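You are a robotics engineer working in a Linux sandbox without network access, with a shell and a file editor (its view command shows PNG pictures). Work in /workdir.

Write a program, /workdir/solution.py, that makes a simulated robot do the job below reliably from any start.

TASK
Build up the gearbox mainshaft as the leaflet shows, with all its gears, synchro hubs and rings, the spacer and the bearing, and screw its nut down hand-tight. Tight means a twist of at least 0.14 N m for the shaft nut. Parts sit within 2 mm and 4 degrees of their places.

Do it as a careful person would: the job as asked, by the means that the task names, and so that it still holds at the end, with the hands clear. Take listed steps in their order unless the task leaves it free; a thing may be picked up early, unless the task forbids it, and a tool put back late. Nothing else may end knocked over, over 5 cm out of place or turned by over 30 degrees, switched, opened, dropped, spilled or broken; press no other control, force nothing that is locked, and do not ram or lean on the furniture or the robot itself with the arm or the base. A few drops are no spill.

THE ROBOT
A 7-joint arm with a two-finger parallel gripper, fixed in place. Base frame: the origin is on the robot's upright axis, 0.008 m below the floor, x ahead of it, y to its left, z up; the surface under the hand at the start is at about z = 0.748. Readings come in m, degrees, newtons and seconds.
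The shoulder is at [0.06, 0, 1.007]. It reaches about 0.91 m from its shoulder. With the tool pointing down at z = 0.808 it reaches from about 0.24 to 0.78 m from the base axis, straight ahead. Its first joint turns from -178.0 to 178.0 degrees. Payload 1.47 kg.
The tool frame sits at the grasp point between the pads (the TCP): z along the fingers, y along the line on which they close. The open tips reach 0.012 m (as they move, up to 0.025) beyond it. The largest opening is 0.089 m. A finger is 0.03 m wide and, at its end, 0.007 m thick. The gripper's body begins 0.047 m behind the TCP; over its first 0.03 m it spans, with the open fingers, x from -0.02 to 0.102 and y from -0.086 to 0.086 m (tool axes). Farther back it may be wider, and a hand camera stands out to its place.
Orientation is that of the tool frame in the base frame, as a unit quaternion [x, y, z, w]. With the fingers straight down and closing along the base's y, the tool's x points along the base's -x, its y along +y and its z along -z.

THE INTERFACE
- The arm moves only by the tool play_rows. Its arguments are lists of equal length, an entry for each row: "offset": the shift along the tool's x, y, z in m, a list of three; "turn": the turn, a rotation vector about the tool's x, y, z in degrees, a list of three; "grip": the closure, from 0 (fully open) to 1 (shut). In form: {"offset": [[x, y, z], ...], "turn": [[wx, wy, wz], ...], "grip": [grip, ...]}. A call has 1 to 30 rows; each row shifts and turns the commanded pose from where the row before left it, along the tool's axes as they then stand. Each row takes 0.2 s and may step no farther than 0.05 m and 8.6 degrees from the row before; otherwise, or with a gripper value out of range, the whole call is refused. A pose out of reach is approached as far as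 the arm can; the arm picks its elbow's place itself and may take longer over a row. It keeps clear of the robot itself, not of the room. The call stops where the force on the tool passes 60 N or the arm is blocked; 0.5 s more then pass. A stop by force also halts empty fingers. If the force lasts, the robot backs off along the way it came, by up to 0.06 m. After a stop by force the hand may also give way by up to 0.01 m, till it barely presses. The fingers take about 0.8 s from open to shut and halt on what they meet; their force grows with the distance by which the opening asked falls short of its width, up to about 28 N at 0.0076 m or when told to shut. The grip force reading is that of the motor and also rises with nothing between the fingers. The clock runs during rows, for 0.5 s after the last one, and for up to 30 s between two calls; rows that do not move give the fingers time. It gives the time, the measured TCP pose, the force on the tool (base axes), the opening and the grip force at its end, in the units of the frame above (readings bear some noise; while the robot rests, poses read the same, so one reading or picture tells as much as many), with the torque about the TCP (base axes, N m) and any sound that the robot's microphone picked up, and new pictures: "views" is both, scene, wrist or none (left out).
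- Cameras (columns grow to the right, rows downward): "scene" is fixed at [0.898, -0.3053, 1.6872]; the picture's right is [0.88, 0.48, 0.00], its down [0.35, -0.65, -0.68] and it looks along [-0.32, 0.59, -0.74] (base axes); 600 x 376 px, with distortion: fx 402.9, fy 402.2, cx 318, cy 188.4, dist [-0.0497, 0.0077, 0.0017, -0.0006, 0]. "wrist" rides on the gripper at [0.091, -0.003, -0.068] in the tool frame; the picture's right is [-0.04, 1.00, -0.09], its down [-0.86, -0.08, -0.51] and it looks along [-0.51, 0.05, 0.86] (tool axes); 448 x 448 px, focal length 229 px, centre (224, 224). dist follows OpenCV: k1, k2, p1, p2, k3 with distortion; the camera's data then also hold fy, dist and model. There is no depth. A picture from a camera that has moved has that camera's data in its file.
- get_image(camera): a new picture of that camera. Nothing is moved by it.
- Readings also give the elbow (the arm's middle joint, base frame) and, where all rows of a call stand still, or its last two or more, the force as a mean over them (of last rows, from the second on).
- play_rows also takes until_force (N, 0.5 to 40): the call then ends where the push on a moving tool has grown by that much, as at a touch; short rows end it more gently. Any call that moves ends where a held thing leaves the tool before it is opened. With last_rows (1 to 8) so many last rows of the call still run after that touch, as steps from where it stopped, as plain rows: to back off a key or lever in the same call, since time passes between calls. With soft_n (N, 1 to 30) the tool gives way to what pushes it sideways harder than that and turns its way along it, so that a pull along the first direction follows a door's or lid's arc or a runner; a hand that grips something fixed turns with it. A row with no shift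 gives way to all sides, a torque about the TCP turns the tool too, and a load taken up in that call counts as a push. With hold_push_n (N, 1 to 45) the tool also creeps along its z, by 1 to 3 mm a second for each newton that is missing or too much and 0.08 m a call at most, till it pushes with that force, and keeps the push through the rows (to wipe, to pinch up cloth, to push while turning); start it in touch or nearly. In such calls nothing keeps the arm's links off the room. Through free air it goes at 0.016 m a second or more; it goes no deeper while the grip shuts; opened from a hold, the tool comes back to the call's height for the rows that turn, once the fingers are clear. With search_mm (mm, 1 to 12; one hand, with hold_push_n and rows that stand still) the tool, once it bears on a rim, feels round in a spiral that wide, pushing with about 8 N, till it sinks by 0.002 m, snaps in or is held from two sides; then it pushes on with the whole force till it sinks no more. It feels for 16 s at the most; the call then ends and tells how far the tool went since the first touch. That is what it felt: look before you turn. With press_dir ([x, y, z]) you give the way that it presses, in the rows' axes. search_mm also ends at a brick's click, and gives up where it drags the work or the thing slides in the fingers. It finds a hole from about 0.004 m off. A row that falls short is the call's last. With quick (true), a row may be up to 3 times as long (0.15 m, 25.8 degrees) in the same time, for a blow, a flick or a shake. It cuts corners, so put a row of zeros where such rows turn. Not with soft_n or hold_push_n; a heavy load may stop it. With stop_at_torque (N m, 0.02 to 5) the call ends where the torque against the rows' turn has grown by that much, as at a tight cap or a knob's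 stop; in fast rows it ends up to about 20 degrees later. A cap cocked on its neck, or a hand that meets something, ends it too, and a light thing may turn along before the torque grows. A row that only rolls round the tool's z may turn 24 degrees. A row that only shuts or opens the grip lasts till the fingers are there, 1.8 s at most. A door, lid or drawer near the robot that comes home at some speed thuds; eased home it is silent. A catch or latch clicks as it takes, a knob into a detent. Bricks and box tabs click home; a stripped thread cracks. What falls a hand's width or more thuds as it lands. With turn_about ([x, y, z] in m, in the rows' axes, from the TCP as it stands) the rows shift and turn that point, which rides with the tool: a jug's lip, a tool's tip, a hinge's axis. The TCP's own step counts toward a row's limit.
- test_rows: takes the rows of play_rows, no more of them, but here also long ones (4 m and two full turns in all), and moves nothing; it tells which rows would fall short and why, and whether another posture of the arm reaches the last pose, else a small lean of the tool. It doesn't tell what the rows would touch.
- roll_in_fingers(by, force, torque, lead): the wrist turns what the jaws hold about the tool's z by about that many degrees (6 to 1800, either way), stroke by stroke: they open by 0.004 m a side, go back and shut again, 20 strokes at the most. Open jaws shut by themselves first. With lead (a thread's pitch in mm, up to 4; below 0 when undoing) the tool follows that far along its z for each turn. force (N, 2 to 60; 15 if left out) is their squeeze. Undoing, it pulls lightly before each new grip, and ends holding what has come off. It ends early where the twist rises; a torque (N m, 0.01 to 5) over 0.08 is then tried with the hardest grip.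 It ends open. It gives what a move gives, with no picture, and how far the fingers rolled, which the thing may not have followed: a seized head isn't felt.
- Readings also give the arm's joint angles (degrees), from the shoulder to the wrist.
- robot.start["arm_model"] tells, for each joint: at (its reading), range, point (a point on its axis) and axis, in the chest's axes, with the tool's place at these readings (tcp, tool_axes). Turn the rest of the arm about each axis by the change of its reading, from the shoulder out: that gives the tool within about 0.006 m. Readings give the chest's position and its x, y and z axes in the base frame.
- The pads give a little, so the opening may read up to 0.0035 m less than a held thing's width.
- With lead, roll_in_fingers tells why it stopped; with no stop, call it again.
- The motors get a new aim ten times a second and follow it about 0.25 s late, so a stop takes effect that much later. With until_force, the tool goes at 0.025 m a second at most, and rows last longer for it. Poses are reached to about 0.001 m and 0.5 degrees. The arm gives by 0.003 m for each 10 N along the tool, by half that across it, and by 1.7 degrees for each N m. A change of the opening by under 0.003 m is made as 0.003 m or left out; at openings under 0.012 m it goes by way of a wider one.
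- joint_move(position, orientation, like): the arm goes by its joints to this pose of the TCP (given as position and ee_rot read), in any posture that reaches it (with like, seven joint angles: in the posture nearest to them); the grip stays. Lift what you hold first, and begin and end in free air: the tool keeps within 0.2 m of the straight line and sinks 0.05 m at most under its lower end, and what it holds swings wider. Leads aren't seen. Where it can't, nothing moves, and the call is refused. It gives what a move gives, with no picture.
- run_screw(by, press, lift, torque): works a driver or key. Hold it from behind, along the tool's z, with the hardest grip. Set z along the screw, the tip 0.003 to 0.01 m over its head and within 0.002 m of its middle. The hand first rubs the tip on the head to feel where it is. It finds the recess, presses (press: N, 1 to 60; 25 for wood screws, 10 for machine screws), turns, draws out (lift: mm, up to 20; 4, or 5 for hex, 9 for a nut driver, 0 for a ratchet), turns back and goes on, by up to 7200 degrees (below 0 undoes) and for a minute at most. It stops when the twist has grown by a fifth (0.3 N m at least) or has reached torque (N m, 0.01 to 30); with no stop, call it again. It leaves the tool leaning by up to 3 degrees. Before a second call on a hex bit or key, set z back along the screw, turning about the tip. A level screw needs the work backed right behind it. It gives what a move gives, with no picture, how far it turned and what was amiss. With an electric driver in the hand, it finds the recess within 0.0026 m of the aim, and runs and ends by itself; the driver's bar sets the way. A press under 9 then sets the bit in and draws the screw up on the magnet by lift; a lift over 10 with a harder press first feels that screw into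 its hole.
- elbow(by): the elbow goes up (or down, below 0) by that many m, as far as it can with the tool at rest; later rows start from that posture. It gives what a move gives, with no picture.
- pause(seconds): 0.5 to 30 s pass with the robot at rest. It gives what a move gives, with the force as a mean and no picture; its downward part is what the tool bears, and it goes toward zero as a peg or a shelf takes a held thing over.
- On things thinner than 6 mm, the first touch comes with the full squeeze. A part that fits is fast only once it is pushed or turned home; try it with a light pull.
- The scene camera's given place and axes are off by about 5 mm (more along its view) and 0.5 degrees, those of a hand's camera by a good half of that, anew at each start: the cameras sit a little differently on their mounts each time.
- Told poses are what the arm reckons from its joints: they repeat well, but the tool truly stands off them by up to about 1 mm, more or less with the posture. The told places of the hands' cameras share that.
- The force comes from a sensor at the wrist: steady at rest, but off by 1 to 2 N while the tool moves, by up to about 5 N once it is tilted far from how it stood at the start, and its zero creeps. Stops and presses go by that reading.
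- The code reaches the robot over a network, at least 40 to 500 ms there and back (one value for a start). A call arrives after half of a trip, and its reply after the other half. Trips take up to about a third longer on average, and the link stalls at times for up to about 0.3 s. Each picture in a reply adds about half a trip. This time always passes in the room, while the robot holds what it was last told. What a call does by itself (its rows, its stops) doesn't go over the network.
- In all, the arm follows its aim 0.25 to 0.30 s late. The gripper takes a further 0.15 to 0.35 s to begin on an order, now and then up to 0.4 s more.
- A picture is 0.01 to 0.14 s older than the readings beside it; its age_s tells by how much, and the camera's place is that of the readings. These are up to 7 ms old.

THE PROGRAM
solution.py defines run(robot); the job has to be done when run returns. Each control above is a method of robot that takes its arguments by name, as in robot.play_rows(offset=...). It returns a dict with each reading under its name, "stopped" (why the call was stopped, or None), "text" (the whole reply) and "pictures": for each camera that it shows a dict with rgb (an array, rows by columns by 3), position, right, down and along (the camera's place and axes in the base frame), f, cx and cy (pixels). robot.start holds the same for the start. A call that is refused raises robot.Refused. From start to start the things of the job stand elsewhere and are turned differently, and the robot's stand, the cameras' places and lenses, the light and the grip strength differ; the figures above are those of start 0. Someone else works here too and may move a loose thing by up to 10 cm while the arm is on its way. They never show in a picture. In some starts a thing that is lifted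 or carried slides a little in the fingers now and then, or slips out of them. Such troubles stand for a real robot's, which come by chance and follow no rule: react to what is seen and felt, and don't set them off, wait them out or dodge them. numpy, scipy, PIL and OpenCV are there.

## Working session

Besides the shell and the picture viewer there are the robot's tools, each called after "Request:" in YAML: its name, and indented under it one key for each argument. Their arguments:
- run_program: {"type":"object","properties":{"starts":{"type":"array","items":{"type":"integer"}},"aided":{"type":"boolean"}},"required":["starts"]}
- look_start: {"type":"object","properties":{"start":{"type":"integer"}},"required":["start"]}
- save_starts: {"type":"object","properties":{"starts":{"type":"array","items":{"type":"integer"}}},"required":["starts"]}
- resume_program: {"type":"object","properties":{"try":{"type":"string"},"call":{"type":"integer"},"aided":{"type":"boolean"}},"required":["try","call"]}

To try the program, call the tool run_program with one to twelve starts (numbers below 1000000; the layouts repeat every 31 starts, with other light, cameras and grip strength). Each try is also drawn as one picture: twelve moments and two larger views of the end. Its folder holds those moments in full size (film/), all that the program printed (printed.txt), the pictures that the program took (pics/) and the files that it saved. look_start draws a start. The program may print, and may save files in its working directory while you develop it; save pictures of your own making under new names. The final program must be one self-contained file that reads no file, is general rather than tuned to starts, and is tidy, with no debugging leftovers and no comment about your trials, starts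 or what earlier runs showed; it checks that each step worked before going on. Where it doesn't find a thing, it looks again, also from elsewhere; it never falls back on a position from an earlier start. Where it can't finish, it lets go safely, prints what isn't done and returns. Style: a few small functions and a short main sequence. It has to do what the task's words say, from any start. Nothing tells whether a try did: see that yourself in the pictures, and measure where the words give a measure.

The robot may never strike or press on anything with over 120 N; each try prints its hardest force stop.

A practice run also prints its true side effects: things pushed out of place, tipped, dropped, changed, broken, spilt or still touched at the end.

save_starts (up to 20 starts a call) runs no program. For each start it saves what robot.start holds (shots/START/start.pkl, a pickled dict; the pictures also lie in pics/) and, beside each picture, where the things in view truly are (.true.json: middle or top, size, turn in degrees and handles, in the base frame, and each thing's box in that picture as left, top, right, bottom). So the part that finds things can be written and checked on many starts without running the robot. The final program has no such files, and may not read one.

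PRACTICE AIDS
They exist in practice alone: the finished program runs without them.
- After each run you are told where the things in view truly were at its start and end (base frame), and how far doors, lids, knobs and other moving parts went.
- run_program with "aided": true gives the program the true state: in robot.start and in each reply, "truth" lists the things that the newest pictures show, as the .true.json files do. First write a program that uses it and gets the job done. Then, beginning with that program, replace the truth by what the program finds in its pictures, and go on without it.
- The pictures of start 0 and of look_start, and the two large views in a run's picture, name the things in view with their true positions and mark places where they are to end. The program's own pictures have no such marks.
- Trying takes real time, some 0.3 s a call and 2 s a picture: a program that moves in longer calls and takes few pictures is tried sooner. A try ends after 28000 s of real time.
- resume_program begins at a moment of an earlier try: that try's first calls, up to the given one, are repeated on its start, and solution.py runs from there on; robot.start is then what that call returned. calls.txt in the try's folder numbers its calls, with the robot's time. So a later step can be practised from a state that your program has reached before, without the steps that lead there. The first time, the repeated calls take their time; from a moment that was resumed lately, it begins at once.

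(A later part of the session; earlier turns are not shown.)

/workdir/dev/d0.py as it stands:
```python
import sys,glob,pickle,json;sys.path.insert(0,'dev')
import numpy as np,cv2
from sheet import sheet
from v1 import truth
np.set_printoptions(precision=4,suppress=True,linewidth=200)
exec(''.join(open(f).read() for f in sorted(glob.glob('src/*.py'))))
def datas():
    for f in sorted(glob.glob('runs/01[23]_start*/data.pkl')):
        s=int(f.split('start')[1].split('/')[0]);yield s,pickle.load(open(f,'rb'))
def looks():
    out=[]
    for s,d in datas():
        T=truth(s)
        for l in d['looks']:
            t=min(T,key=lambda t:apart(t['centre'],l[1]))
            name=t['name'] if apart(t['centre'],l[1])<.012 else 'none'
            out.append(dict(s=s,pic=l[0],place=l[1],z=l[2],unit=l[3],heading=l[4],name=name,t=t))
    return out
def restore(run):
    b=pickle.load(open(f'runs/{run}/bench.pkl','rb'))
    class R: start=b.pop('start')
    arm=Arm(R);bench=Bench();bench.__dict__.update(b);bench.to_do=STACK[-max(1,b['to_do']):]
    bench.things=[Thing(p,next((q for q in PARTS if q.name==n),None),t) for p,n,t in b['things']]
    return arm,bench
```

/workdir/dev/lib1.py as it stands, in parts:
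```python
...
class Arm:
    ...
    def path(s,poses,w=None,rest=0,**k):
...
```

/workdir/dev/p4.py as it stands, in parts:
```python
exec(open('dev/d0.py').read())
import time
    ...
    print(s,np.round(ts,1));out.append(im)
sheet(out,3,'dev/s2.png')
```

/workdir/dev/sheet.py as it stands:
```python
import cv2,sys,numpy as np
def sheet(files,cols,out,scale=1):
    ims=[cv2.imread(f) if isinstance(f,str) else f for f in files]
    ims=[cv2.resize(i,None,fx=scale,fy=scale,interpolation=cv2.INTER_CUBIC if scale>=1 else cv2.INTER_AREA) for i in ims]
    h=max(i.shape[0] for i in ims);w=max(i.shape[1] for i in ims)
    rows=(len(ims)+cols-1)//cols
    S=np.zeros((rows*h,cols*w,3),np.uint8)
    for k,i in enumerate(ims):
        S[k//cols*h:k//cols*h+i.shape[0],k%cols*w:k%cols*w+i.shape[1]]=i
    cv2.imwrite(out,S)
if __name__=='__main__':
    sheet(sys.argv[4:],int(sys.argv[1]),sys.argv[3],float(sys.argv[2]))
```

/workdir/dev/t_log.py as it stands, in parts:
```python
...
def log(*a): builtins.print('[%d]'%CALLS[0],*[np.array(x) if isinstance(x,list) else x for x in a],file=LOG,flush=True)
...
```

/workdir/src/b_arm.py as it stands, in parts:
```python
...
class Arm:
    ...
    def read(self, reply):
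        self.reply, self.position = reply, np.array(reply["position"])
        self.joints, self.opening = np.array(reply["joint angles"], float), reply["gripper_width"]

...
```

```bash
cd /workdir && for s in 4 5 8 9 11 22; do echo "== $s"; grep -vE "width|STOP|set down at|turn over at" runs/026_start$s/log.txt | sed -E 's/ r 0.[0-9]+ aside -?[0-9]+//; s/\[ ?-?0\.[-0-9. ]+\]//g' | cut -c1-100 | tr '\n' ';' | sed 's/\[[0-9]*\] CASE/\n&/g; s/;\[[0-9]*\] */; /g'; echo; done
```

```text
== 4

[122] CASE flip green gear 0.94; pick green gear lean 40 room 40 corner 0.0 False; FAILED there is no room for turning it over;
[183] CASE flip blue gear 0.94; pick blue gear lean 40 room 13 corner 0.0 False; FAILED stopped in row 11: the arm was blocked (arm near the robot's body); the commanded pose ;
== 5

[116] CASE flip blue gear 1.03; pick blue gear lean 40 room 20 corner 0.0 False; FAILED there is no room for turning it over;
[164] CASE flip green gear 1.03; pick green gear lean 40 room 24 corner 0.0 False; IS r 140 z -1 tilt 180 ; RESCUE; pick green gear lean 40 room 16 corner 0.0 False; pick green gear lean 41 room 18 corner 0.2 True; IS r 151 z -1 tilt 0 ;
[284] CASE rim yellow gear 1.03; pick yellow gear lean 40 room 26 corner 0.0 False; IS r 401 z -10 tilt 90 ; RESCUE; pick yellow gear lean 40 room 44 corner 0.0 False; pick yellow gear lean 40 room 20 corner 0.0 False; !! rescue: there is no room for turning it over; pick yellow gear lean 40 room 35 corner 0.0 False; !! rescue: there is no room for turning it over; pick yellow gear lean 40 room 14 corner 0.0 False; !! rescue: there is no room for turning it over; SOUND thud; IS r 454 z 0 tilt 0 ;
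[710] CASE plate red gear 1.03; pick red gear lean -20 room 26 corner 0.0 False; IS r 90 z -3 tilt 8 ; RESCUE; pick red gear lean 42 room 17 corner 4.5 True; pick red gear lean 42 room 18 corner 0.0 False; IS r 177 z 0 tilt 0 ;
[827] CASE plate silver hub 1.03; pick silver hub lean -20 room 50 corner 0.0 False; IS r 73 z 8 tilt 0 ; RESCUE; pick silver hub lean 42 room 0 corner 0.0 False; IS r 274 z 0 tilt 0 ;
[906] CASE rim ball bearing 1.03; REFUSED joint_move it found no way there; nothing moved; FAILED something holds the hand back;
== 8

[121] CASE flip blue gear 0.93; pick blue gear lean 40 room 106 corner 0.0 False; IS r 454 z -0 tilt 180 ; RESCUE; stray?  None; pick blue gear lean 40 room 108 corner 0.0 False; pick blue gear lean 42 room 66 corner 0.0 False; IS r 342 z -0 tilt 0 ;
[248] CASE flip green gear 0.93; pick green gear lean 40 room 85 corner 0.0 False; RESCUE; pick green gear lean 40 room 127 corner 21.3 True; !! rescue: the jaws missed it; pick green gear lean 40 room 51 corner 22.0 True; !! rescue: the jaws missed it; stray?  None; stray?  None; stray?  None; stray?  None; stray?  None; pick green gear lean 40 room 0 corner 5.2 True; !! rescue: the jaws missed it;
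[656] CASE rim red gear 0.93; pick red gear lean 40 room 16 corner 0.0 False; IS r 294 z -17 tilt 90 ; RESCUE; pick red gear lean 40 room 34 corner 0.0 False; pick red gear lean 40 room 19 corner 0.0 False; pick red gear lean 42 room 23 corner 0.0 False; IS r 286 z -0 tilt 0 ;
[883] CASE plate yellow gear 0.93; pick yellow gear lean -20 room 21 corner 0.0 False; IS r 85 z -7 tilt 14 ; RESCUE; pick yellow gear lean 45 room 10 corner 0.0 False; IS r 170 z -0 tilt 0 ;
[966] CASE plate ball bearing 0.93; pick ball bearing lean -20 room 17 corner 0.7 True; FAILED 'NoneType' object has no attribute 'route'; SOUND thud;
== 9

[123] CASE flip yellow gear 1.03; pick yellow gear lean 40 room 56 corner 0.0 False; RESCUE; stray?  None; stray?  None; pick yellow gear lean 40 room 40 corner 0.0 False; pick yellow gear lean 45 room 34 corner 0.0 False; IS r 274 z 0 tilt 0 ;
[270] CASE flip red gear 1.03; pick red gear lean 40 room 2 corner 0.0 False; FAILED there is no room for turning it over;
[312] CASE rim green gear 1.03; pick green gear lean 40 room 16 corner 0.0 False; IS r 155 z -14 tilt 90 ; RESCUE; stray?  None; stray?  None; stray?  None; pick green gear lean 40 room 24 corner 0.0 False; stray?  None; stray?  None; pick green gear lean 40 room 22 corner 0.0 False; pick green gear lean 41 room 13 corner 0.3 False; IS r 515 z 0 tilt 0 ;
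[547] CASE plate blue gear 1.03; pick blue gear lean -20 room 3 corner 0.0 False; IS r 83 z -4 tilt 12 ; RESCUE; pick blue gear lean 42 room 7 corner 0.0 False; IS r 230 z 0 tilt 0 ;
[626] CASE plate shaft nut 1.03; pick shaft nut lean -20 room 16 corner 0.0 False; FAILED stopped in row 1: the held thing left the tool; the commanded pose is now the measured ;
[665] CASE rim silver hub 1.03; pick silver hub lean 40 room 50 corner 0.0 False; FAILED there is no room for turning it over;
== 11

[118] CASE flip red gear 1.05; pick red gear lean 40 room 14 corner 0.0 False; FAILED there is no room for turning it over;
[153] CASE flip green gear 1.05; pick green gear lean 40 room 16 corner 0.0 False; FAILED there is no room for turning it over;
[189] CASE rim blue gear 1.05; pick blue gear lean 40 room 27 corner 0.0 False; FAILED stopped in row 4: the held thing left the tool; the commanded pose is now the measured ;
[223] CASE plate yellow gear 1.05; FAILED 'NoneType' object has no attribute 'route';
[241] CASE plate ball bearing 1.05; pick ball bearing lean -20 room 51 corner 0.6 True; IS r 80 z -1 tilt 14 ; RESCUE; pick ball bearing lean 42 room 3 corner 8.6 True; pick ball bearing lean 42 room 23 corner 0.6 False; IS r 258 z 0 tilt 0 ;
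[340] CASE rim silver hub 1.05; pick silver hub lean 40 room 21 corner 0.0 False; IS r 412 z -5 tilt 90 ; RESCUE; pick silver hub lean 40 room 13 corner 0.0 False; !! rescue: the jaws missed it; pick silver hub lean 40 room 11 corner 0.0 False; !! rescue: the jaws missed it; pick silver hub lean 40 room 12 corner 0.0 False; !! rescue: the jaws missed it; IS r 412 z -5 tilt 90 ;
== 22

[122] CASE flip green gear 0.97; pick green gear lean 40 room 23 corner 0.0 False; RESCUE; stray?  None; pick green gear lean 40 room 45 corner 0.0 False; pick green gear lean 41 room 54 corner 0.1 False; IS r 390 z -0 tilt 0 ;
[268] CASE flip blue gear 0.97; pick blue gear lean 40 room 17 corner 0.0 False; FAILED there is no room for turning it over;
[308] CASE rim red gear 0.97; pick red gear lean 40 room 37 corner 0.0 False; IS r 189 z -18 tilt 90 ; RESCUE; pick red gear lean 25 room 44 corner 0.0 False; pick red gear lean 40 room 6 corner 0.0 False; pick red gear lean 42 room 18 corner 0.0 False; IS r 198 z -0 tilt 0 ;
[516] CASE plate yellow gear 0.97; pick yellow gear lean -20 room 21 corner 0.0 False; IS r 84 z -0 tilt 1 ; RESCUE; pick yellow gear lean 45 room 5 corner 0.0 False; IS r 374 z -0 tilt 0 ;
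[583] CASE plate spacer collar 0.97; pick spacer collar lean -20 room 37 corner 0.2 False; IS r 76 z -2 tilt 17 ; RESCUE; pick spacer collar lean 40 room 3 corner 9.2 False; pick spacer collar lean 42 room 15 corner 0.2 True; IS r 248 z -0 tilt 0 ;
[672] CASE rim silver hub 0.97; pick silver hub lean 40 room 22 corner 0.0 False; IS r 156 z -8 tilt 90 ; RESCUE; stray?  None; pick silver hub lean 40 room 27 corner 0.0 False; pick silver hub lean 42 room 29 corner 0.0 False; IS r 171 z -0 tilt 0 ;
```

```bash
cd /workdir && grep -E "stray\?.*Lump|width|turn over" runs/026_start11/log.txt | tail -10 | cut -c1-190;  grep -E "stray\?.*Lump|width|turn over" runs/026_start8/log.txt | sed -n 8,20p| cut -c1-190; tail -5 runs/026_start4/log.txt | cut -c1-200; tail -4 runs/026_start5/log.txt; sed -n 905,915p runs/026_start5/calls.txt
cat > /tmp/a.py <<'EOF'
exec(open('dev/d0.py').read())
import re,os
num=lambda f:int(os.path.basename(f).split('_')[0])
out=[]
for run,sel in (('026_start11',[1,5]),('026_start8',[3,5,7])):
    ns=[int(l[1:l.index(']')]) for l in open(f'runs/{run}/log.txt') if 'Lump' in l]
    for k in sel: out.append(min(glob.glob(f'runs/{run}/pics/*_wrist.png'),key=lambda f:abs(num(f)-ns[k])))
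out.append(cv2.resize(cv2.imread(sorted(glob.glob('runs/026_start4/film/*scene*'))[-1]),(448,281)))
sheet(out,3,'dev/s2.png',1)
EOF
python3 /tmp/a.py
```

```text
[354]   turn over at [0.721 0.108 0.743] 90
[402]   stray? [0.811 0.058 0.743] Lump(place=array([0.814, 0.06 , 0.759]), length=0.05515434592962265, width=0.03394114971160889, turn=44.99999237060547)
[407]   stray? [0.814 0.06  0.759] Lump(place=array([0.813, 0.061, 0.759]), length=0.0553252175450325, width=0.03331737592816353, turn=43.45185089111328)
[416]   width 0.0
[459]   stray? [0.812 0.059 0.743] Lump(place=array([0.813, 0.062, 0.759]), length=0.05827423185110092, width=0.03419152647256851, turn=41.98722457885742)
[464]   stray? [0.813 0.062 0.759] Lump(place=array([0.813, 0.062, 0.759]), length=0.05807248875498772, width=0.03472748398780823, turn=43.531185150146484)
[473]   width 0.0
[516]   stray? [0.812 0.059 0.743] Lump(place=array([0.815, 0.06 , 0.759]), length=0.05532526224851608, width=0.032018307596445084, turn=46.54814529418945)
[521]   stray? [0.815 0.06  0.759] Lump(place=array([0.814, 0.06 , 0.759]), length=0.05374012887477875, width=0.029698509722948074, turn=44.99998092651367)
[532]   width 0.0
[263]   width 65.8
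[264]   turn over at [ 0.574 -0.049  0.749] 105
[317]   stray? [ 0.564 -0.056  0.749] Lump(place=array([ 0.562, -0.046,  0.765]), length=0.07722429186105728, width=0.06237829104065895, turn=93.57632780075073)
[322]   stray? [ 0.562 -0.046  0.765] Lump(place=array([ 0.563, -0.046,  0.765]), length=0.07710330188274384, width=0.06234830990433693, turn=93.17982888221741)
[333]   width 0.0
[390]   stray? [ 0.603 -0.042  0.749] Lump(place=array([ 0.6  , -0.031,  0.765]), length=0.078000009059906, width=0.06400000303983688, turn=90.0)
[395]   stray? [ 0.6   -0.031  0.765] Lump(place=array([ 0.598, -0.031,  0.765]), length=0.08000004291534424, width=0.06399999558925629, turn=90.0)
[404]   width 0.0
[601]   stray? [0.589 0.309 0.749] Lump(place=array([0.583, 0.314, 0.765]), length=0.06373625993728638, width=0.057346243411302567, turn=145.00799560546875)
[606]   stray? [0.583 0.314 0.765] Lump(place=array([0.583, 0.314, 0.765]), length=0.06222546845674515, width=0.05798275023698807, turn=135.0002098083496)
[617]   width 58.8
[670]   width 81.4
[671]   turn over at [0.574 0.031 0.749] 105
[196]   width 58.0
[197]   turn over at [0.098 0.651 0.745] 75
[202] STOP stopped in row 11: the arm was blocked (arm near the robot's body); the commanded pose is now the measured one [0.059 0.643 0.779]
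[202] FAILED stopped in row 11: the arm was blocked (arm near the robot's body); the commanded pose is now the measured one
[204] STOP stopped in row 2: the arm was blocked (arm near the robot's body); the commanded pose is now the measured one [0.058 0.645 0.782]
[897]    IS r 274 z 0 tilt 0 [0.058 0.508 0.761]
[906] CASE rim ball bearing 1.03
[912] REFUSED joint_move it found no way there; nothing moved
[915] FAILED something holds the hand back
905 1808.1 s play_rows
906 1809.2 s play_rows
907 1812.6 s play_rows
908 1814.8 s joint_move
909 1816.8 s play_rows
910 1817.9 s play_rows
911 1819.0 s play_rows
912 1822.7 s play_rows
913 1824.7 s joint_move
914 1827.3 s play_rows
915 1830.2 s play_rowsTraceback (most recent call last):
  File "/tmp/a.py", line 8, in <module>
    out.append(cv2.resize(cv2.imread(sorted(glob.glob('runs/026_start4/film/*scene*'))[-1]),(448,281)))
                                     ~~~~~~~~~~~~~~~~~~~~~~~~~~~~~~~~~~~~~~~~~~~~~~~~~^^^^
IndexError: list index out of range
```

View /workdir/dev/s2.png

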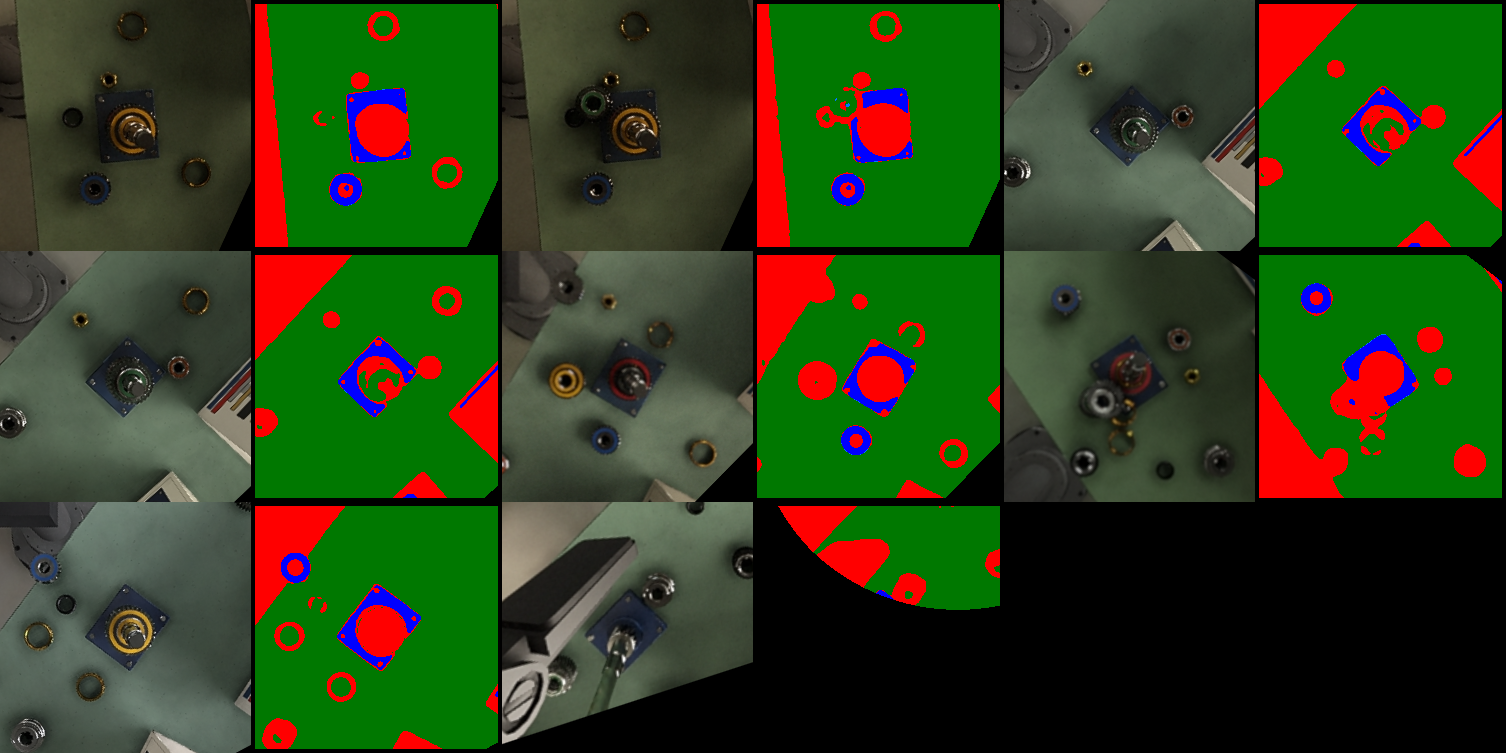

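```bash
cd /workdir && ls && ls src dev && wc -l src/*.py && cat src/a_head.py src/b_arm.py
```

```text
dev
pics
runs
shots
solution.py
src
src_v1
start0
dev:
d0.py
d1.py
d2.py
d3.py
d4.py
d5.py
d6.py
final.sh
geo.py
k1.py
lib0.py
lib1.py
lint.py
m1.py
mk.sh
mkresume.py
p1.py
p2.py
p3.py
p4.py
prof.pkl
s1.png
s2.png
s3.png
sheet.py
stats.py
stats2.py
sub.py
t_collect.py
t_drop.py
t_log.py
t_nut.py
t_nut2.py
t_one.py
t_red.py
t_ref.py
t_stray.py
v1.py
v2.py

src:
a_head.py
b_arm.py
c_plan.py
d_see.py
e_find.py
f_fit.py
g_main.py
   80 src/a_head.py
  170 src/b_arm.py
  163 src/c_plan.py
  130 src/d_see.py
  257 src/e_find.py
  289 src/f_fit.py
   42 src/g_main.py
 1131 total
"""Build up the gearbox mainshaft as its leaflet shows, and tighten the nut.

The hand's camera finds the stand and the parts; the heights and the shaft's axis are felt.
The shaft is longer than the fingers, so a part is held by the fingers' corners with the hand
leaning, and is led down to its seat that way.

A pose is [x, y, z, heading, lean]: the TCP, the direction in which the camera stands out, and
how far the wrist leans to that side (degrees). The jaws always close along a level line.
"""
from collections import Counter, namedtuple
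from contextlib import contextmanager
from copy import copy
from itertools import product

import cv2
import numpy as np
from scipy import ndimage, optimize
from scipy.spatial.transform import Rotation

MM = 0.001
UP = np.array([0.0, 0.0, 1.0])
SHOULDER = np.array([0.06, 0.0, 0.0])
OPEN = 0.089            # the jaws' largest opening
SPARE = 0.009           # how much wider than a part they open
BENCH_GUESS = 0.748     # the bench's height until it has been felt
TRAVEL = 0.36           # height over the bench at which the hand clears the shaft and the boards
LIFT = 0.055            # how far a part is lifted to pass over the others
CARRY_LEAN = 42.0       # the hand's body passes the shaft, and the camera stays off the bench
LOOKS = [(0.185, -30), (0.185, -45), (0.185, -10), (0.26, -30), (0.26, -45), (0.36, -30)]   # height and lean
TOUCH = 4.0             # N
TIGHT = 0.3             # N m
TRIES = 8

# Greenness, blueness and lightness against the mat.
TONES = {"hole": (-0.1, 0, -2.2), "black": (-0.15, 0, -1.6), "dark": (-0.1, 0, -0.8), "steel": (-0.15, 0, -0.4),
         "shade": (0, 0, -0.5), "red": (-0.6, -1.1, -0.4), "yellow": (0.25, -1.5, 0.1), "green": (0.35, 0.2, -0.5),
         "blue": (-0.25, 1, -0.4), "brass": (0.1, -1, -0.6), "orange": (-0.3, -1.3, -0.4)}

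# The drawing, in mm at nominal size; the shaft's felt height gives the true scale. The jaws take a
# part by the diameter "hold", with their corners "hold_at" over its underside. "bands" is how it
# looks from above, from the middle out to each radius.
SHAFT_HEIGHT = 231.5
Part = namedtuple("Part", "name radius height hold hold_at lean bands")
RED = Part("red gear", 42, 26, 44, 19.5, 42, {15.5: "hole", 18.5: "steel", 21: "red", 23.5: "steel", 30: "dark",
                                              37: "red", 41: "steel"})
YELLOW = Part("yellow gear", 37, 34, 74, 9, 45, {13.5: "hole", 16: "steel", 22.5: "yellow", 27.5: "dark",
                                                 34: "yellow", 38: "dark"})
GREEN = Part("green gear", 33.5, 25, 67, 0, 41, {12.5: "hole", 15.5: "steel", 21: "green", 23.5: "steel", 32: "dark"})
BLUE = Part("blue gear", 29.5, 25, 59, 9, 42, {9.5: "hole", 19.5: "steel", 26: "blue", 30: "dark"})
BLACK = Part("black hub", 30, 22, 60, 3, 43, {14.5: "hole", 23: "steel", 28.5: "black"})
SILVER = Part("silver hub", 30, 22, 60, 3, 42, {12: "hole", 30: "steel"})
RING = Part("synchro ring", 27.5, 10, 54, 0, 42, {19: "shade", 25.5: "brass"})
SPACER = Part("spacer collar", 19, 10, 38, 0, 42, {6: "dark", 17.5: "black"})
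BEARING = Part("ball bearing", 23.5, 14, 47, 0, 42, {9.5: "hole", 13: "steel", 19: "orange", 24: "steel"})
NUT = Part("shaft nut", 15.5, 14, 27, 2, 0, {7: "hole", 14: "brass"})
PARTS = [RED, YELLOW, GREEN, BLUE, BLACK, SILVER, RING, SPACER, BEARING, NUT]
# The leaflet's order, with the height of each part's underside over the bench.
STACK = [(RED, 36), (RING, 55), (BLACK, 62), (RING, 80), (YELLOW, 84), (SPACER, 118), (GREEN, 128),
         (RING, 146), (SILVER, 153), (RING, 171), (BLUE, 175), (BEARING, 200), (NUT, 215)]
PRESS_FIT = 10.5        # the bearing has to be pressed for so much of its way
PITCH = 2.0


class Trouble(Exception):
    """A step did not work."""


class Lost(Exception):
    """A part is nowhere to be seen."""


@contextmanager
def reporting(subject):
    """Print the trouble that a step meets, and go on after it."""
    try:
        yield
    except Trouble as trouble:
        print(f"{subject}: {trouble}")


# ---------------------------------------------------------------- poses and the arm

def level(heading):
    return np.array([np.cos(np.radians(heading)), np.sin(np.radians(heading)), 0.0])


def bearing(point):
    """The direction from the shoulder to a point."""
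    return np.degrees(np.arctan2(point[1] - SHOULDER[1], point[0] - SHOULDER[0]))


def apart(a, b):
    """Distance as seen from above."""
    return np.linalg.norm(np.asarray(a)[..., :2] - np.asarray(b)[..., :2], axis=-1)


def axes(pose):
    """The tool's axes, as columns."""
    out, lean = level(pose[3]), np.radians(pose[4])
    return np.column_stack([np.cos(lean) * out - np.sin(lean) * UP, level(pose[3] - 90),
                            -np.sin(lean) * out - np.cos(lean) * UP])


def shifted(pose, by):
    return pose + np.r_[by, 0, 0]


def tip_length(width):
    """How far the fingers reach beyond the TCP at an opening."""
    return np.interp(width, [0, 0.027, 0.049, 0.067, 0.08, OPEN], [24.4, 25.1, 22.7, 19.6, 15.7, 12.4]) * MM


def corners_at(point, heading, lean, width):
    """The pose that has the fingers' lowest corners on either side of a point."""
    pose = np.r_[point, heading, lean]
    return shifted(pose, -axes(pose) @ [0.015 * np.sign(lean), 0, tip_length(width)])


def between(poses, step, turn):
    """Evenly spaced poses along a route, without its first."""
    out = []
    for a, b in zip(poses, poses[1:]):
        count = max(np.linalg.norm((b - a)[:3]) / step, np.linalg.norm((b - a)[3:]) / turn)
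        out += list(np.linspace(a, b, int(np.ceil(count)) + 1)[1:])
    return out or poses[-1:]


class Arm:
    """The robot, with the pose and the opening that it was last told."""

    def __init__(self, robot):
        self.robot, self.width = robot, OPEN
        self.model = {key: np.array(value, float) for key, value in robot.start["arm_model"].items()}
        self.chest = np.array(robot.start["chest position"])
        self.pose = np.zeros(5)
        self.read(robot.start)
        self.adopt()
        self.camera = self.rot.T @ (robot.start["pictures"]["wrist"]["position"] - self.position)

    def read(self, reply):
        self.reply, self.position = reply, np.array(reply["position"])
        self.joints, self.opening = np.array(reply["joint angles"], float), reply["gripper_width"]

    def call(self, control, **arguments):
        """Use one of the robot's controls. Gives why it stopped, or None."""
        try:
            self.read(control(**arguments))
        except self.robot.Refused as refusal:
            raise Trouble(refusal) from None
        return self.reply["stopped"]

    def adopt(self):
        """Go on from the measured pose, after a move that ended somewhere of its own."""
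        self.rot = Rotation.from_quat(self.reply["ee_rot"]).as_matrix()
        heading = np.degrees(np.arctan2(self.rot[0, 1], -self.rot[1, 1]))
        heading = self.pose[3] + (heading - self.pose[3] + 180) % 360 - 180
        self.pose = np.r_[self.position, heading, np.degrees(np.arctan2(-self.rot[2, 0], -self.rot[2, 2]))]

    def swing(self, pose, joints):
        """Go to a pose by the joints, high over the bench."""
        why = self.call(self.robot.joint_move, position=pose[:3].tolist(), like=list(map(float, joints)),
                        orientation=Rotation.from_matrix(axes(pose)).as_quat().tolist())
        self.pose, self.rot = pose, axes(pose)
        if why:
            self.adopt()
            raise Trouble(why)

    def play(self, poses, **options):
        """Pass through poses, a row for each. Gives why it stopped, or None."""
        for first in range(0, len(poses), 30):
            rows = [self.pose] + poses[first:first + 30]
            rots = [self.rot] + [axes(pose) for pose in rows[1:]]
            why = self.call(
                self.robot.play_rows,
                offset=[(rot.T @ (b - a)[:3]).tolist() for rot, a, b in zip(rots, rows, rows[1:])],
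                turn=[Rotation.from_matrix(a.T @ b).as_rotvec(degrees=True).tolist() for a, b in zip(rots, rots[1:])],
                grip=[float(1 - self.width / OPEN)] * (len(rows) - 1), **options)
            self.pose, self.rot = rows[-1], rots[-1]
            if why:
                return why
        return None

    def move(self, *route, step=0.04, turn=7.5):
        why = self.play(between([self.pose, *route], step, turn))
        if why:
            self.adopt()
            raise Trouble(why)
        if self.relieve():
            raise Trouble("something holds the hand back")

    def relieve(self):
        """Stop pushing if the hand is held back from its aim. Gives whether it was."""
        held_back = np.linalg.norm(self.position - self.pose[:3]) > 0.008
        if held_back:
            self.play(between([self.pose, np.r_[self.position, self.pose[3:]]], 0.01, 1))
        return held_back

    def settle(self, pose):
        """Go to a pose in free air, and correct what the arm misses it by."""
        self.move(pose, step=0.02)
        for _ in range(2):
            if np.linalg.norm(self.position - pose[:3]) > 0.5 * MM:
                self.pose = np.r_[self.position, pose[3:]]
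                self.move(pose)

    def feel(self, by, force=TOUCH, step=0.003):
        """Shift in a straight line until it takes a force (None: the robot's own limit). Gives whether it did."""
        start, way = self.pose, by / np.linalg.norm(by)
        why = self.play(between([start, shifted(start, by)], step, 1), **{"until_force": force} if force else {})
        if why:
            self.pose = shifted(start, way * (way @ (self.position - start[:3])))
        return why is not None or self.relieve()

    def jaws(self, width):
        self.width = min(width, OPEN)
        self.play([self.pose] * 2)

    def corner_height(self):
        return self.position[2] - corners_at(np.zeros(3), *self.pose[3:], self.opening)[2]

    def picture(self):
        self.play([self.pose] * 2, views="wrist")
        return self.reply["pictures"]["wrist"]

    def links(self, joints):
        """The TCP, the tool's axes, and a point on each joint's axis with its direction."""
        model = self.model
        turns = Rotation.from_rotvec(model["axis"] * (joints - model["at"])[:, None], degrees=True).as_matrix()
        rot, origin, points, directions = np.eye(3), self.chest, [], []
        for turn, point, axis in zip(turns, model["point"], model["axis"]):
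            points.append(origin + rot @ point)
            directions.append(rot @ axis)
            origin, rot = origin + rot @ (point - turn @ point), rot @ turn
        return origin + rot @ model["tcp"], rot @ model["tool_axes"].T, np.array(points), np.array(directions)

    def solve(self, joints, pose, ease=np.ones(7)):
        """The joint angles near these that give a pose, or None. ease weights each joint's share."""
        goal = axes(pose)
        for _ in range(25):
            tcp, rot, points, directions = self.links(joints)
            miss = np.r_[pose[:3] - tcp, Rotation.from_matrix(goal @ rot.T).as_rotvec()]
            if np.abs(miss).max() < 1e-3:
                low, high = self.model["range"].T
                return joints if np.all((low + 4 < joints) & (joints < high - 4)) and 29 < joints[3] < 155 else None
            jacobian = np.vstack([np.cross(directions, tcp - points).T, directions.T]) * ease
            change = ease * np.degrees(jacobian.T @ np.linalg.solve(jacobian @ jacobian.T + 1e-4 * np.eye(6), miss))
            joints = joints + change * min(1, 20 / np.abs(change).max())
        return None
```

```bash
cd /workdir && cat src/c_plan.py src/d_see.py
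```

```text
# ---------------------------------------------------------------- keeping clear of things

Thing = namedtuple("Thing", "place part turn")
Approach = namedtuple("Approach", "route first_joints last_joints room")


class Bench:
    """What is known of the bench."""

    def __init__(self):
        self.z = BENCH_GUESS
        self.unit = 1.1 * MM              # true length of a mm of the drawing; generous until felt
        self.shaft = None                 # the foot of the shaft's axis
        self.plate = None                 # the corners of the stand's plate
        self.to_do = list(STACK)          # the parts that are not on the shaft yet
        self.things = []                  # loose things; part is None where it isn't known
        self.fence = np.empty((0, 3))     # the mat's far border, from which the boards slope back
        self.free = np.empty((0, 3))      # places well inside the mat
        self.squint = 0j                  # the camera's error in a close look, at heading 0

    def on_shaft(self, height):
        return np.r_[self.shaft[:2], self.z + height * self.unit]

    def forget(self, place):
        self.things = [thing for thing in self.things if apart(thing.place, place) > 0.025]

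    def room_at(self, place):
        """The distance to the nearest loose thing's middle."""
        return min((apart(thing.place, place) for thing in self.things), default=1)

    def free_places(self, near):
        """Places with nothing round them, the nearest and easiest to reach first."""
        places = [place for place in self.free if apart(place, self.shaft) > 0.15 and self.room_at(place) > 0.1]
        places.sort(key=lambda place: apart(place, near) + 2 * abs(apart(place, SHOULDER) - 0.5))
        return [np.r_[place[:2], self.z] for place in places]

    def missing(self):
        """The names of the parts that are still needed and have no known place."""
        known = Counter(thing.part.name for thing in self.things if thing.part)
        return list(Counter(part.name for part, _ in self.to_do) - known)

    def obstacles(self, but=None, boards=True):
        """Upright cylinders (x, y, radius, top), without the thing at a place."""
        sized = [(self.shaft, 14, SHAFT_HEIGHT), (self.shaft, 34, 36), (self.shaft, 55, 8)]
        sized += [(place, 0, 8) for place in np.linspace(self.plate, np.roll(self.plate, 1, 0), 12).reshape(-1, 2)]
        sized += [(self.shaft, part.radius, seat + part.height) for part, seat in STACK[:-len(self.to_do)]]
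        sized += [(thing.place, *((thing.part.radius, thing.part.height) if thing.part else (40, 34)))
                  for thing in self.things if but is None or apart(thing.place, but) > 0.025]
        sized += [(place + back * level(bearing(place)), 0, top) for place in self.fence if boards
                  for back, top in ((0, 90), (0.018, 180), (0.036, 300))]
        return np.array([[*place[:2], radius * self.unit, self.z + top * self.unit] for place, radius, top in sized])


def spheres(arm, joints, pose, width):
    """Middles and radii of balls that cover the hand, its camera and the forearm."""
    tip, half = tip_length(width), width / 2
    side = [(x, half + 0.004, tip - back, 0.005) for x in (-0.011, 0, 0.011) for back in (0.004, 0.014, 0.026)]
    side += [(0, half + 0.012, tip - 0.05, 0.02), (0, 0.6 * half + 0.034, -0.065, 0.026), (0, 0.022, -0.068, 0.024)]
    hand = np.array(side + [(x, -y, z, r) for x, y, z, r in side]
                    + [(0, 0, -back, 0.055) for back in (0.11, 0.16, 0.21, 0.25)]
                    + [(*(arm.camera + share * np.array([-0.05, 0, -0.07])), 0.018) for share in (0.1, 0.4, 0.7)])
    points, directions = arm.links(joints)[2:]
    forearm = points[5] - np.outer([0, 0.06, 0.12, 0.18, 0.24, 0.3], directions[4])
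    return np.vstack([pose[:3] + hand[:, :3] @ axes(pose).T, forearm]), np.r_[hand[:, 3], [0.075] * len(forearm)]


def rehearse(arm, joints, route, width, obstacles, load=0.0):
    """The joint angles at a route's end and the least room on the way, or (None, -1). load: a held part's radius."""
    room = 1.0
    for pose in [route[0]] + between(route, 0.025, 8):
        before, joints = joints, arm.solve(joints, pose)
        if joints is None or np.abs(joints - before).max() > 25:
            return None, -1
        middles, radii = spheres(arm, joints, pose, width)
        middles, radii = np.vstack([middles, pose[:3] + (load - 0.025) * UP]), np.r_[radii, load]
        beside = np.maximum(apart(middles[:, None], obstacles) - obstacles[:, 2], 0)
        over = np.maximum(middles[:, 2:] - obstacles[:, 3], 0)
        room = min(room, (np.hypot(beside, over) - radii[:, None]).min())
        if room < 0:
            return None, -1
    return joints, room


def plan_approach(arm, bench, pose, width, but=None):
    """A clear way down to a pose from travelling height, or None."""
    outward = bearing(pose)
    aside = pose[3] - outward
    joints = np.array([outward, 30, 0, 100, -pose[4] * np.sin(np.radians(aside)), 55, -aside])
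    joints = arm.solve(joints, pose, ease=np.array([1, 1, 0.2, 1, 1, 1, 1]))
    if joints is None:
        return None
    for inward in (0, 0.08, 0.18):
        high = shifted(pose, (bench.z + TRAVEL - pose[2]) * UP - inward * level(outward))
        route = [high, shifted(pose, LIFT * UP), pose]
        first_joints, room = rehearse(arm, joints, route[::-1], width, bench.obstacles(but))
        if room > 0:
            return Approach(route, first_joints, joints, room)
    return None


def plan_carry(arm, bench, goal, load):
    """A clear route for a held part, or None: over as few things as can be, rising away from the bench's edges."""
    start, things, obstacles = arm.pose, bench.obstacles(boards=False), bench.obstacles()

    def risk(a, b, least=0.0):
        points = np.linspace(*np.broadcast_arrays(a[..., :2], b[..., :2]), 16)
        over = (apart(points[..., None, :], things) < things[:, 2] + load + 0.01).any(-1)
        return (0.1 + over.mean(0)) * (least + apart(a, b))

    def pose_at(place, height, like):
        return np.r_[place[:2], height, like[3] + bearing(place) - bearing(like), like[4]]

    detour = apart(bench.free, start) + apart(bench.free, goal) - apart(start, goal)
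    spots = np.vstack([start[:3], bench.free[detour < 0.3]])
    low = risk(start, spots)[:, None] + risk(spots[:, None], spots)
    high = risk(spots, spots, 0.3) + 2 * risk(spots, goal) + abs(apart(spots, SHOULDER) - apart(goal, SHOULDER)) / 3
    for foot in [*np.argsort(low.min(0) + high)[:30], 0]:
        for like, height in product((goal, start), (goal[2], goal[2] + 0.07)):
            route = [pose_at(spots[low[:, foot].argmin()], start[2], start), pose_at(spots[foot], start[2], like),
                     pose_at(spots[foot], height, like), pose_at(goal, height, goal), goal]
            if rehearse(arm, arm.joints, [start] + route, arm.opening, obstacles, load)[1] > 0.003:
                return route
    return None


def comfort(approach):
    """How good an approach is: roomy, with the elbow half bent and the wrist not straight."""
    joints = approach.last_joints
    return (min(approach.room, 0.012) / 0.004 - ((joints[3] - 95) / 60) ** 2 - (joints[6] / 175) ** 2
            - max(0, 1 - abs(joints[5]) / 30))


def rise(arm, bench):
    """Take the hand straight up, and to travelling height as far out as the arm reaches."""
    start = arm.pose
    if start[2] > bench.z + TRAVEL - 0.02:
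        return
    for inward in (0, 0.08, 0.18):
        high = shifted(start, (bench.z + TRAVEL - start[2]) * UP - inward * level(bearing(start)))
        if arm.solve(arm.joints, high) is not None:
            break
    arm.move(shifted(start, min(LIFT, high[2] - start[2]) * UP), high)


def travel(arm, bench, pose, joints):
    """Go to a pose high over the bench; by way of a plain posture if the arm won't go there at once."""
    rise(arm, bench)
    try:
        arm.swing(pose, joints)
    except Trouble:
        outward = bearing(pose)
        place = SHOULDER + 0.5 * level(outward) + (bench.z + TRAVEL) * UP
        arm.swing(np.r_[place, outward, 0], [outward, 0, 0, 80, 0, 90, 0])
        arm.move(pose)


def come_down(arm, bench, approach, width):
    """Bring the hand to just over an approach's end."""
    travel(arm, bench, approach.route[0], approach.first_joints)
    arm.width = min(width, OPEN)
    arm.move(approach.route[1])


# ---------------------------------------------------------------- pictures

def tones(picture):
    """Greenness, blueness and lightness of each pixel, as logarithms, so that light cancels out."""
    r, g, b = np.log(cv2.GaussianBlur(picture["rgb"].astype(np.float32), (0, 0), 0.7) + 5).transpose(2, 0, 1)
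    return np.dstack([g - (r + b) / 2, b - r, (r + g + b) / 3])


def sample(picture, image, points):
    """What an image of a picture's size holds at an array of points in the room."""
    local = (points - picture["position"]) @ np.array([picture["right"], picture["down"], picture["along"]]).T
    pixels = picture["f"] * local[..., :2] / np.maximum(local[..., 2:], 1e-3) + [picture["cx"], picture["cy"]]
    return cv2.remap(image, (pixels - 0.5).astype(np.float32), None, cv2.INTER_LINEAR)


def grid(middle, half, cell):
    """A level square of points."""
    steps = np.arange(-round(half / cell), round(half / cell) + 1) * cell
    x, y = np.meshgrid(steps, steps)
    return middle + np.dstack([x, y, 0 * x])


CELL = 2 * MM
TopView = namedtuple("TopView", "points tones seen mat blue")
Lump = namedtuple("Lump", "place length width turn")


def top_view(picture, middle, half):
    """A picture as a map of the bench, its colours taken against those of the green mat."""
    points = grid(middle, half, CELL)
    view = sample(picture, tones(picture), points)
    seen = sample(picture, np.ones(picture["rgb"].shape[:2], np.float32), points) > 0.99
    seen = ndimage.binary_erosion(seen & (apart(points, picture["position"]) < 0.42), iterations=4)
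    smooth = cv2.GaussianBlur(view, (0, 0), 1.5)
    colours = smooth[seen]
    green = np.median(colours[colours[:, 0] >= np.percentile(colours[:, 0], 80)], axis=0)
    mat = seen & (smooth[..., 0] > 0.8 * green[0] - 0.04) & (np.abs(smooth[..., 1] - green[1]) < 0.25)
    return TopView(points, view - green, seen, mat, seen & (smooth[..., 1] - green[1] > 0.2))


def ring_mean(mask, inner, outer):
    radius = apart(grid(0, outer, CELL), [0, 0])
    ring = (inner <= radius) & (radius <= outer)
    return cv2.filter2D(mask.astype(np.float32), -1, ring / ring.sum(), borderType=cv2.BORDER_CONSTANT)


def find_plate(view):
    """The likeliest place of the stand's blue plate: how sure it is (0 to 1), and its corners."""
    score = ring_mean(view.blue, 0.03, 0.06) * ring_mean(view.mat, 0.09, 0.12)
    middle = view.points.reshape(-1, 3)[score.argmax()]
    pieces, _ = ndimage.label(ndimage.binary_opening(view.blue, iterations=3))
    plate = view.points[np.isin(pieces, pieces[(apart(view.points, middle) < 0.05) & (pieces > 0)])]
    return (score.max(), cv2.boxPoints(cv2.minAreaRect(plate[:, :2].astype(np.float32)))) if len(plate) else (0, None)


def find_lumps(views, plate, known):
    """The middle, length, width and crosswise direction of whatever is not mat, plate or a known round thing."""
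    points, plain = views[0].points, ~np.any([view.seen for view in views], axis=0)
    on_plate = cv2.fillConvexPoly(np.zeros(plain.shape), np.int32((plate - points[0, 0, :2]) / CELL), 1)
    for view in views:
        light = view.tones[..., 2]
        plain |= view.mat & (light > ndimage.grey_closing(ndimage.median_filter(light, 5), 55) - 0.6)
        plain |= ndimage.binary_dilation(view.blue & ndimage.binary_dilation(on_plate, iterations=3), iterations=2)
    for place, radius in known:
        plain |= apart(points, place) < radius
    pieces, _ = ndimage.label(ndimage.binary_opening(ndimage.binary_closing(~plain, iterations=2)))
    for cells in ndimage.value_indices(pieces, ignore_value=0).values():
        middle, (a, b), turn = cv2.minAreaRect(points[cells][:, :2].astype(np.float32))
        yield Lump(np.r_[middle, points[0, 0, 2]], max(a, b), min(a, b), turn + 90 * (a > b))


def find_round_things(view):
    """Middles of the things on the mat whose edges run in circles."""
    slope = (cv2.Sobel(view.tones, -1, 1, 0) + 1j * cv2.Sobel(view.tones, -1, 0, 1)) / 8
    edges = view.seen * (slope ** 2).sum(2) / ((np.abs(slope) ** 2).sum(2) + 0.05 ** 2)
    spoke = grid(0, 0.045, CELL) @ [1, 1j, 0] + 1e-9
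    score = 0
    for inner, outer in ((7, 19), (12, 24), (18, 32), (26, 44)):
        weight = ((inner * MM < np.abs(spoke)) & (np.abs(spoke) < outer * MM)) / np.abs(spoke)
        kernel = weight / weight.sum() * (spoke / np.abs(spoke)) ** 2
        score = np.maximum(score, cv2.filter2D(edges.real, -1, kernel.real) + cv2.filter2D(edges.imag, -1, kernel.imag))
    peaks = (score == ndimage.maximum_filter(score, 21)) & (score > 0.42) & (ring_mean(view.mat, 0.045, 0.06) > 0.3)
    return list(view.points[peaks])


def unroll(picture, image, middle, radii):
    """An image along circles round a point: radii by angles by channels."""
    angles = np.linspace(0, 2 * np.pi, 180, endpoint=False)
    spokes = np.column_stack([np.cos(angles), np.sin(angles), 0 * angles])
    return sample(picture, image, middle + radii[:, None, None] * spokes)


def centre(picture, guess):
    """The point near a guess round which the circles in a picture are sharpest."""
    image, radii = tones(picture), np.arange(6, 34, 0.5) * MM

    def blur(shift):
        slope = np.diff(unroll(picture, image, guess + np.r_[shift, 0] * MM, radii), axis=0)
        return -(slope.mean(1) ** 2).sum()

    start = min(grid(0, 6, 1)[..., :2].reshape(-1, 2), key=blur)
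    corners = start + np.array([[0, 0], [0.5, 0], [0, 0.5]])
    best = optimize.minimize(blur, start, method="Nelder-Mead", options={"initial_simplex": corners, "xatol": 0.02})
    return guess + np.r_[best.x, 0] * MM


def likeness(part, radii):
    """The tones that a part shows at some radii, with its shadow on the mat."""
    edges = list(part.bands)
    bands = np.array([TONES[name] for name in part.bands.values()] + [(0, 0, -0.4)])
    fading = np.exp(-np.maximum(radii - edges[-1], 0) / 10)
    return ndimage.gaussian_filter1d(bands[np.searchsorted(edges, radii)] * fading[:, None], 2, axis=0)


def recognise(picture, place, unit):
    """The thing at a place, told by its bands. Its turn is the direction of a nut's corners."""
    radii = np.arange(2, 50, 0.5)
    circles = unroll(picture, tones(picture), place, radii * unit)

    def pattern(profile):
        weighted = (profile - profile.mean(0)) * [3, 1.7, 1]
        return weighted.ravel() / np.linalg.norm(weighted)

    seen = pattern(np.median(circles, axis=1))
    match = [max(seen @ pattern(likeness(part, radii * zoom)) for zoom in (0.96, 1, 1.04)) for part in PARTS]
    brass = -circles[np.abs(radii - 14) <= 1.5, :, 1].mean(0)
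    turn = -np.angle(np.fft.fft(brass)[6], deg=True) / 6
    return Thing(place, PARTS[np.argmax(match)] if max(match) > 0.7 else None, turn)
```

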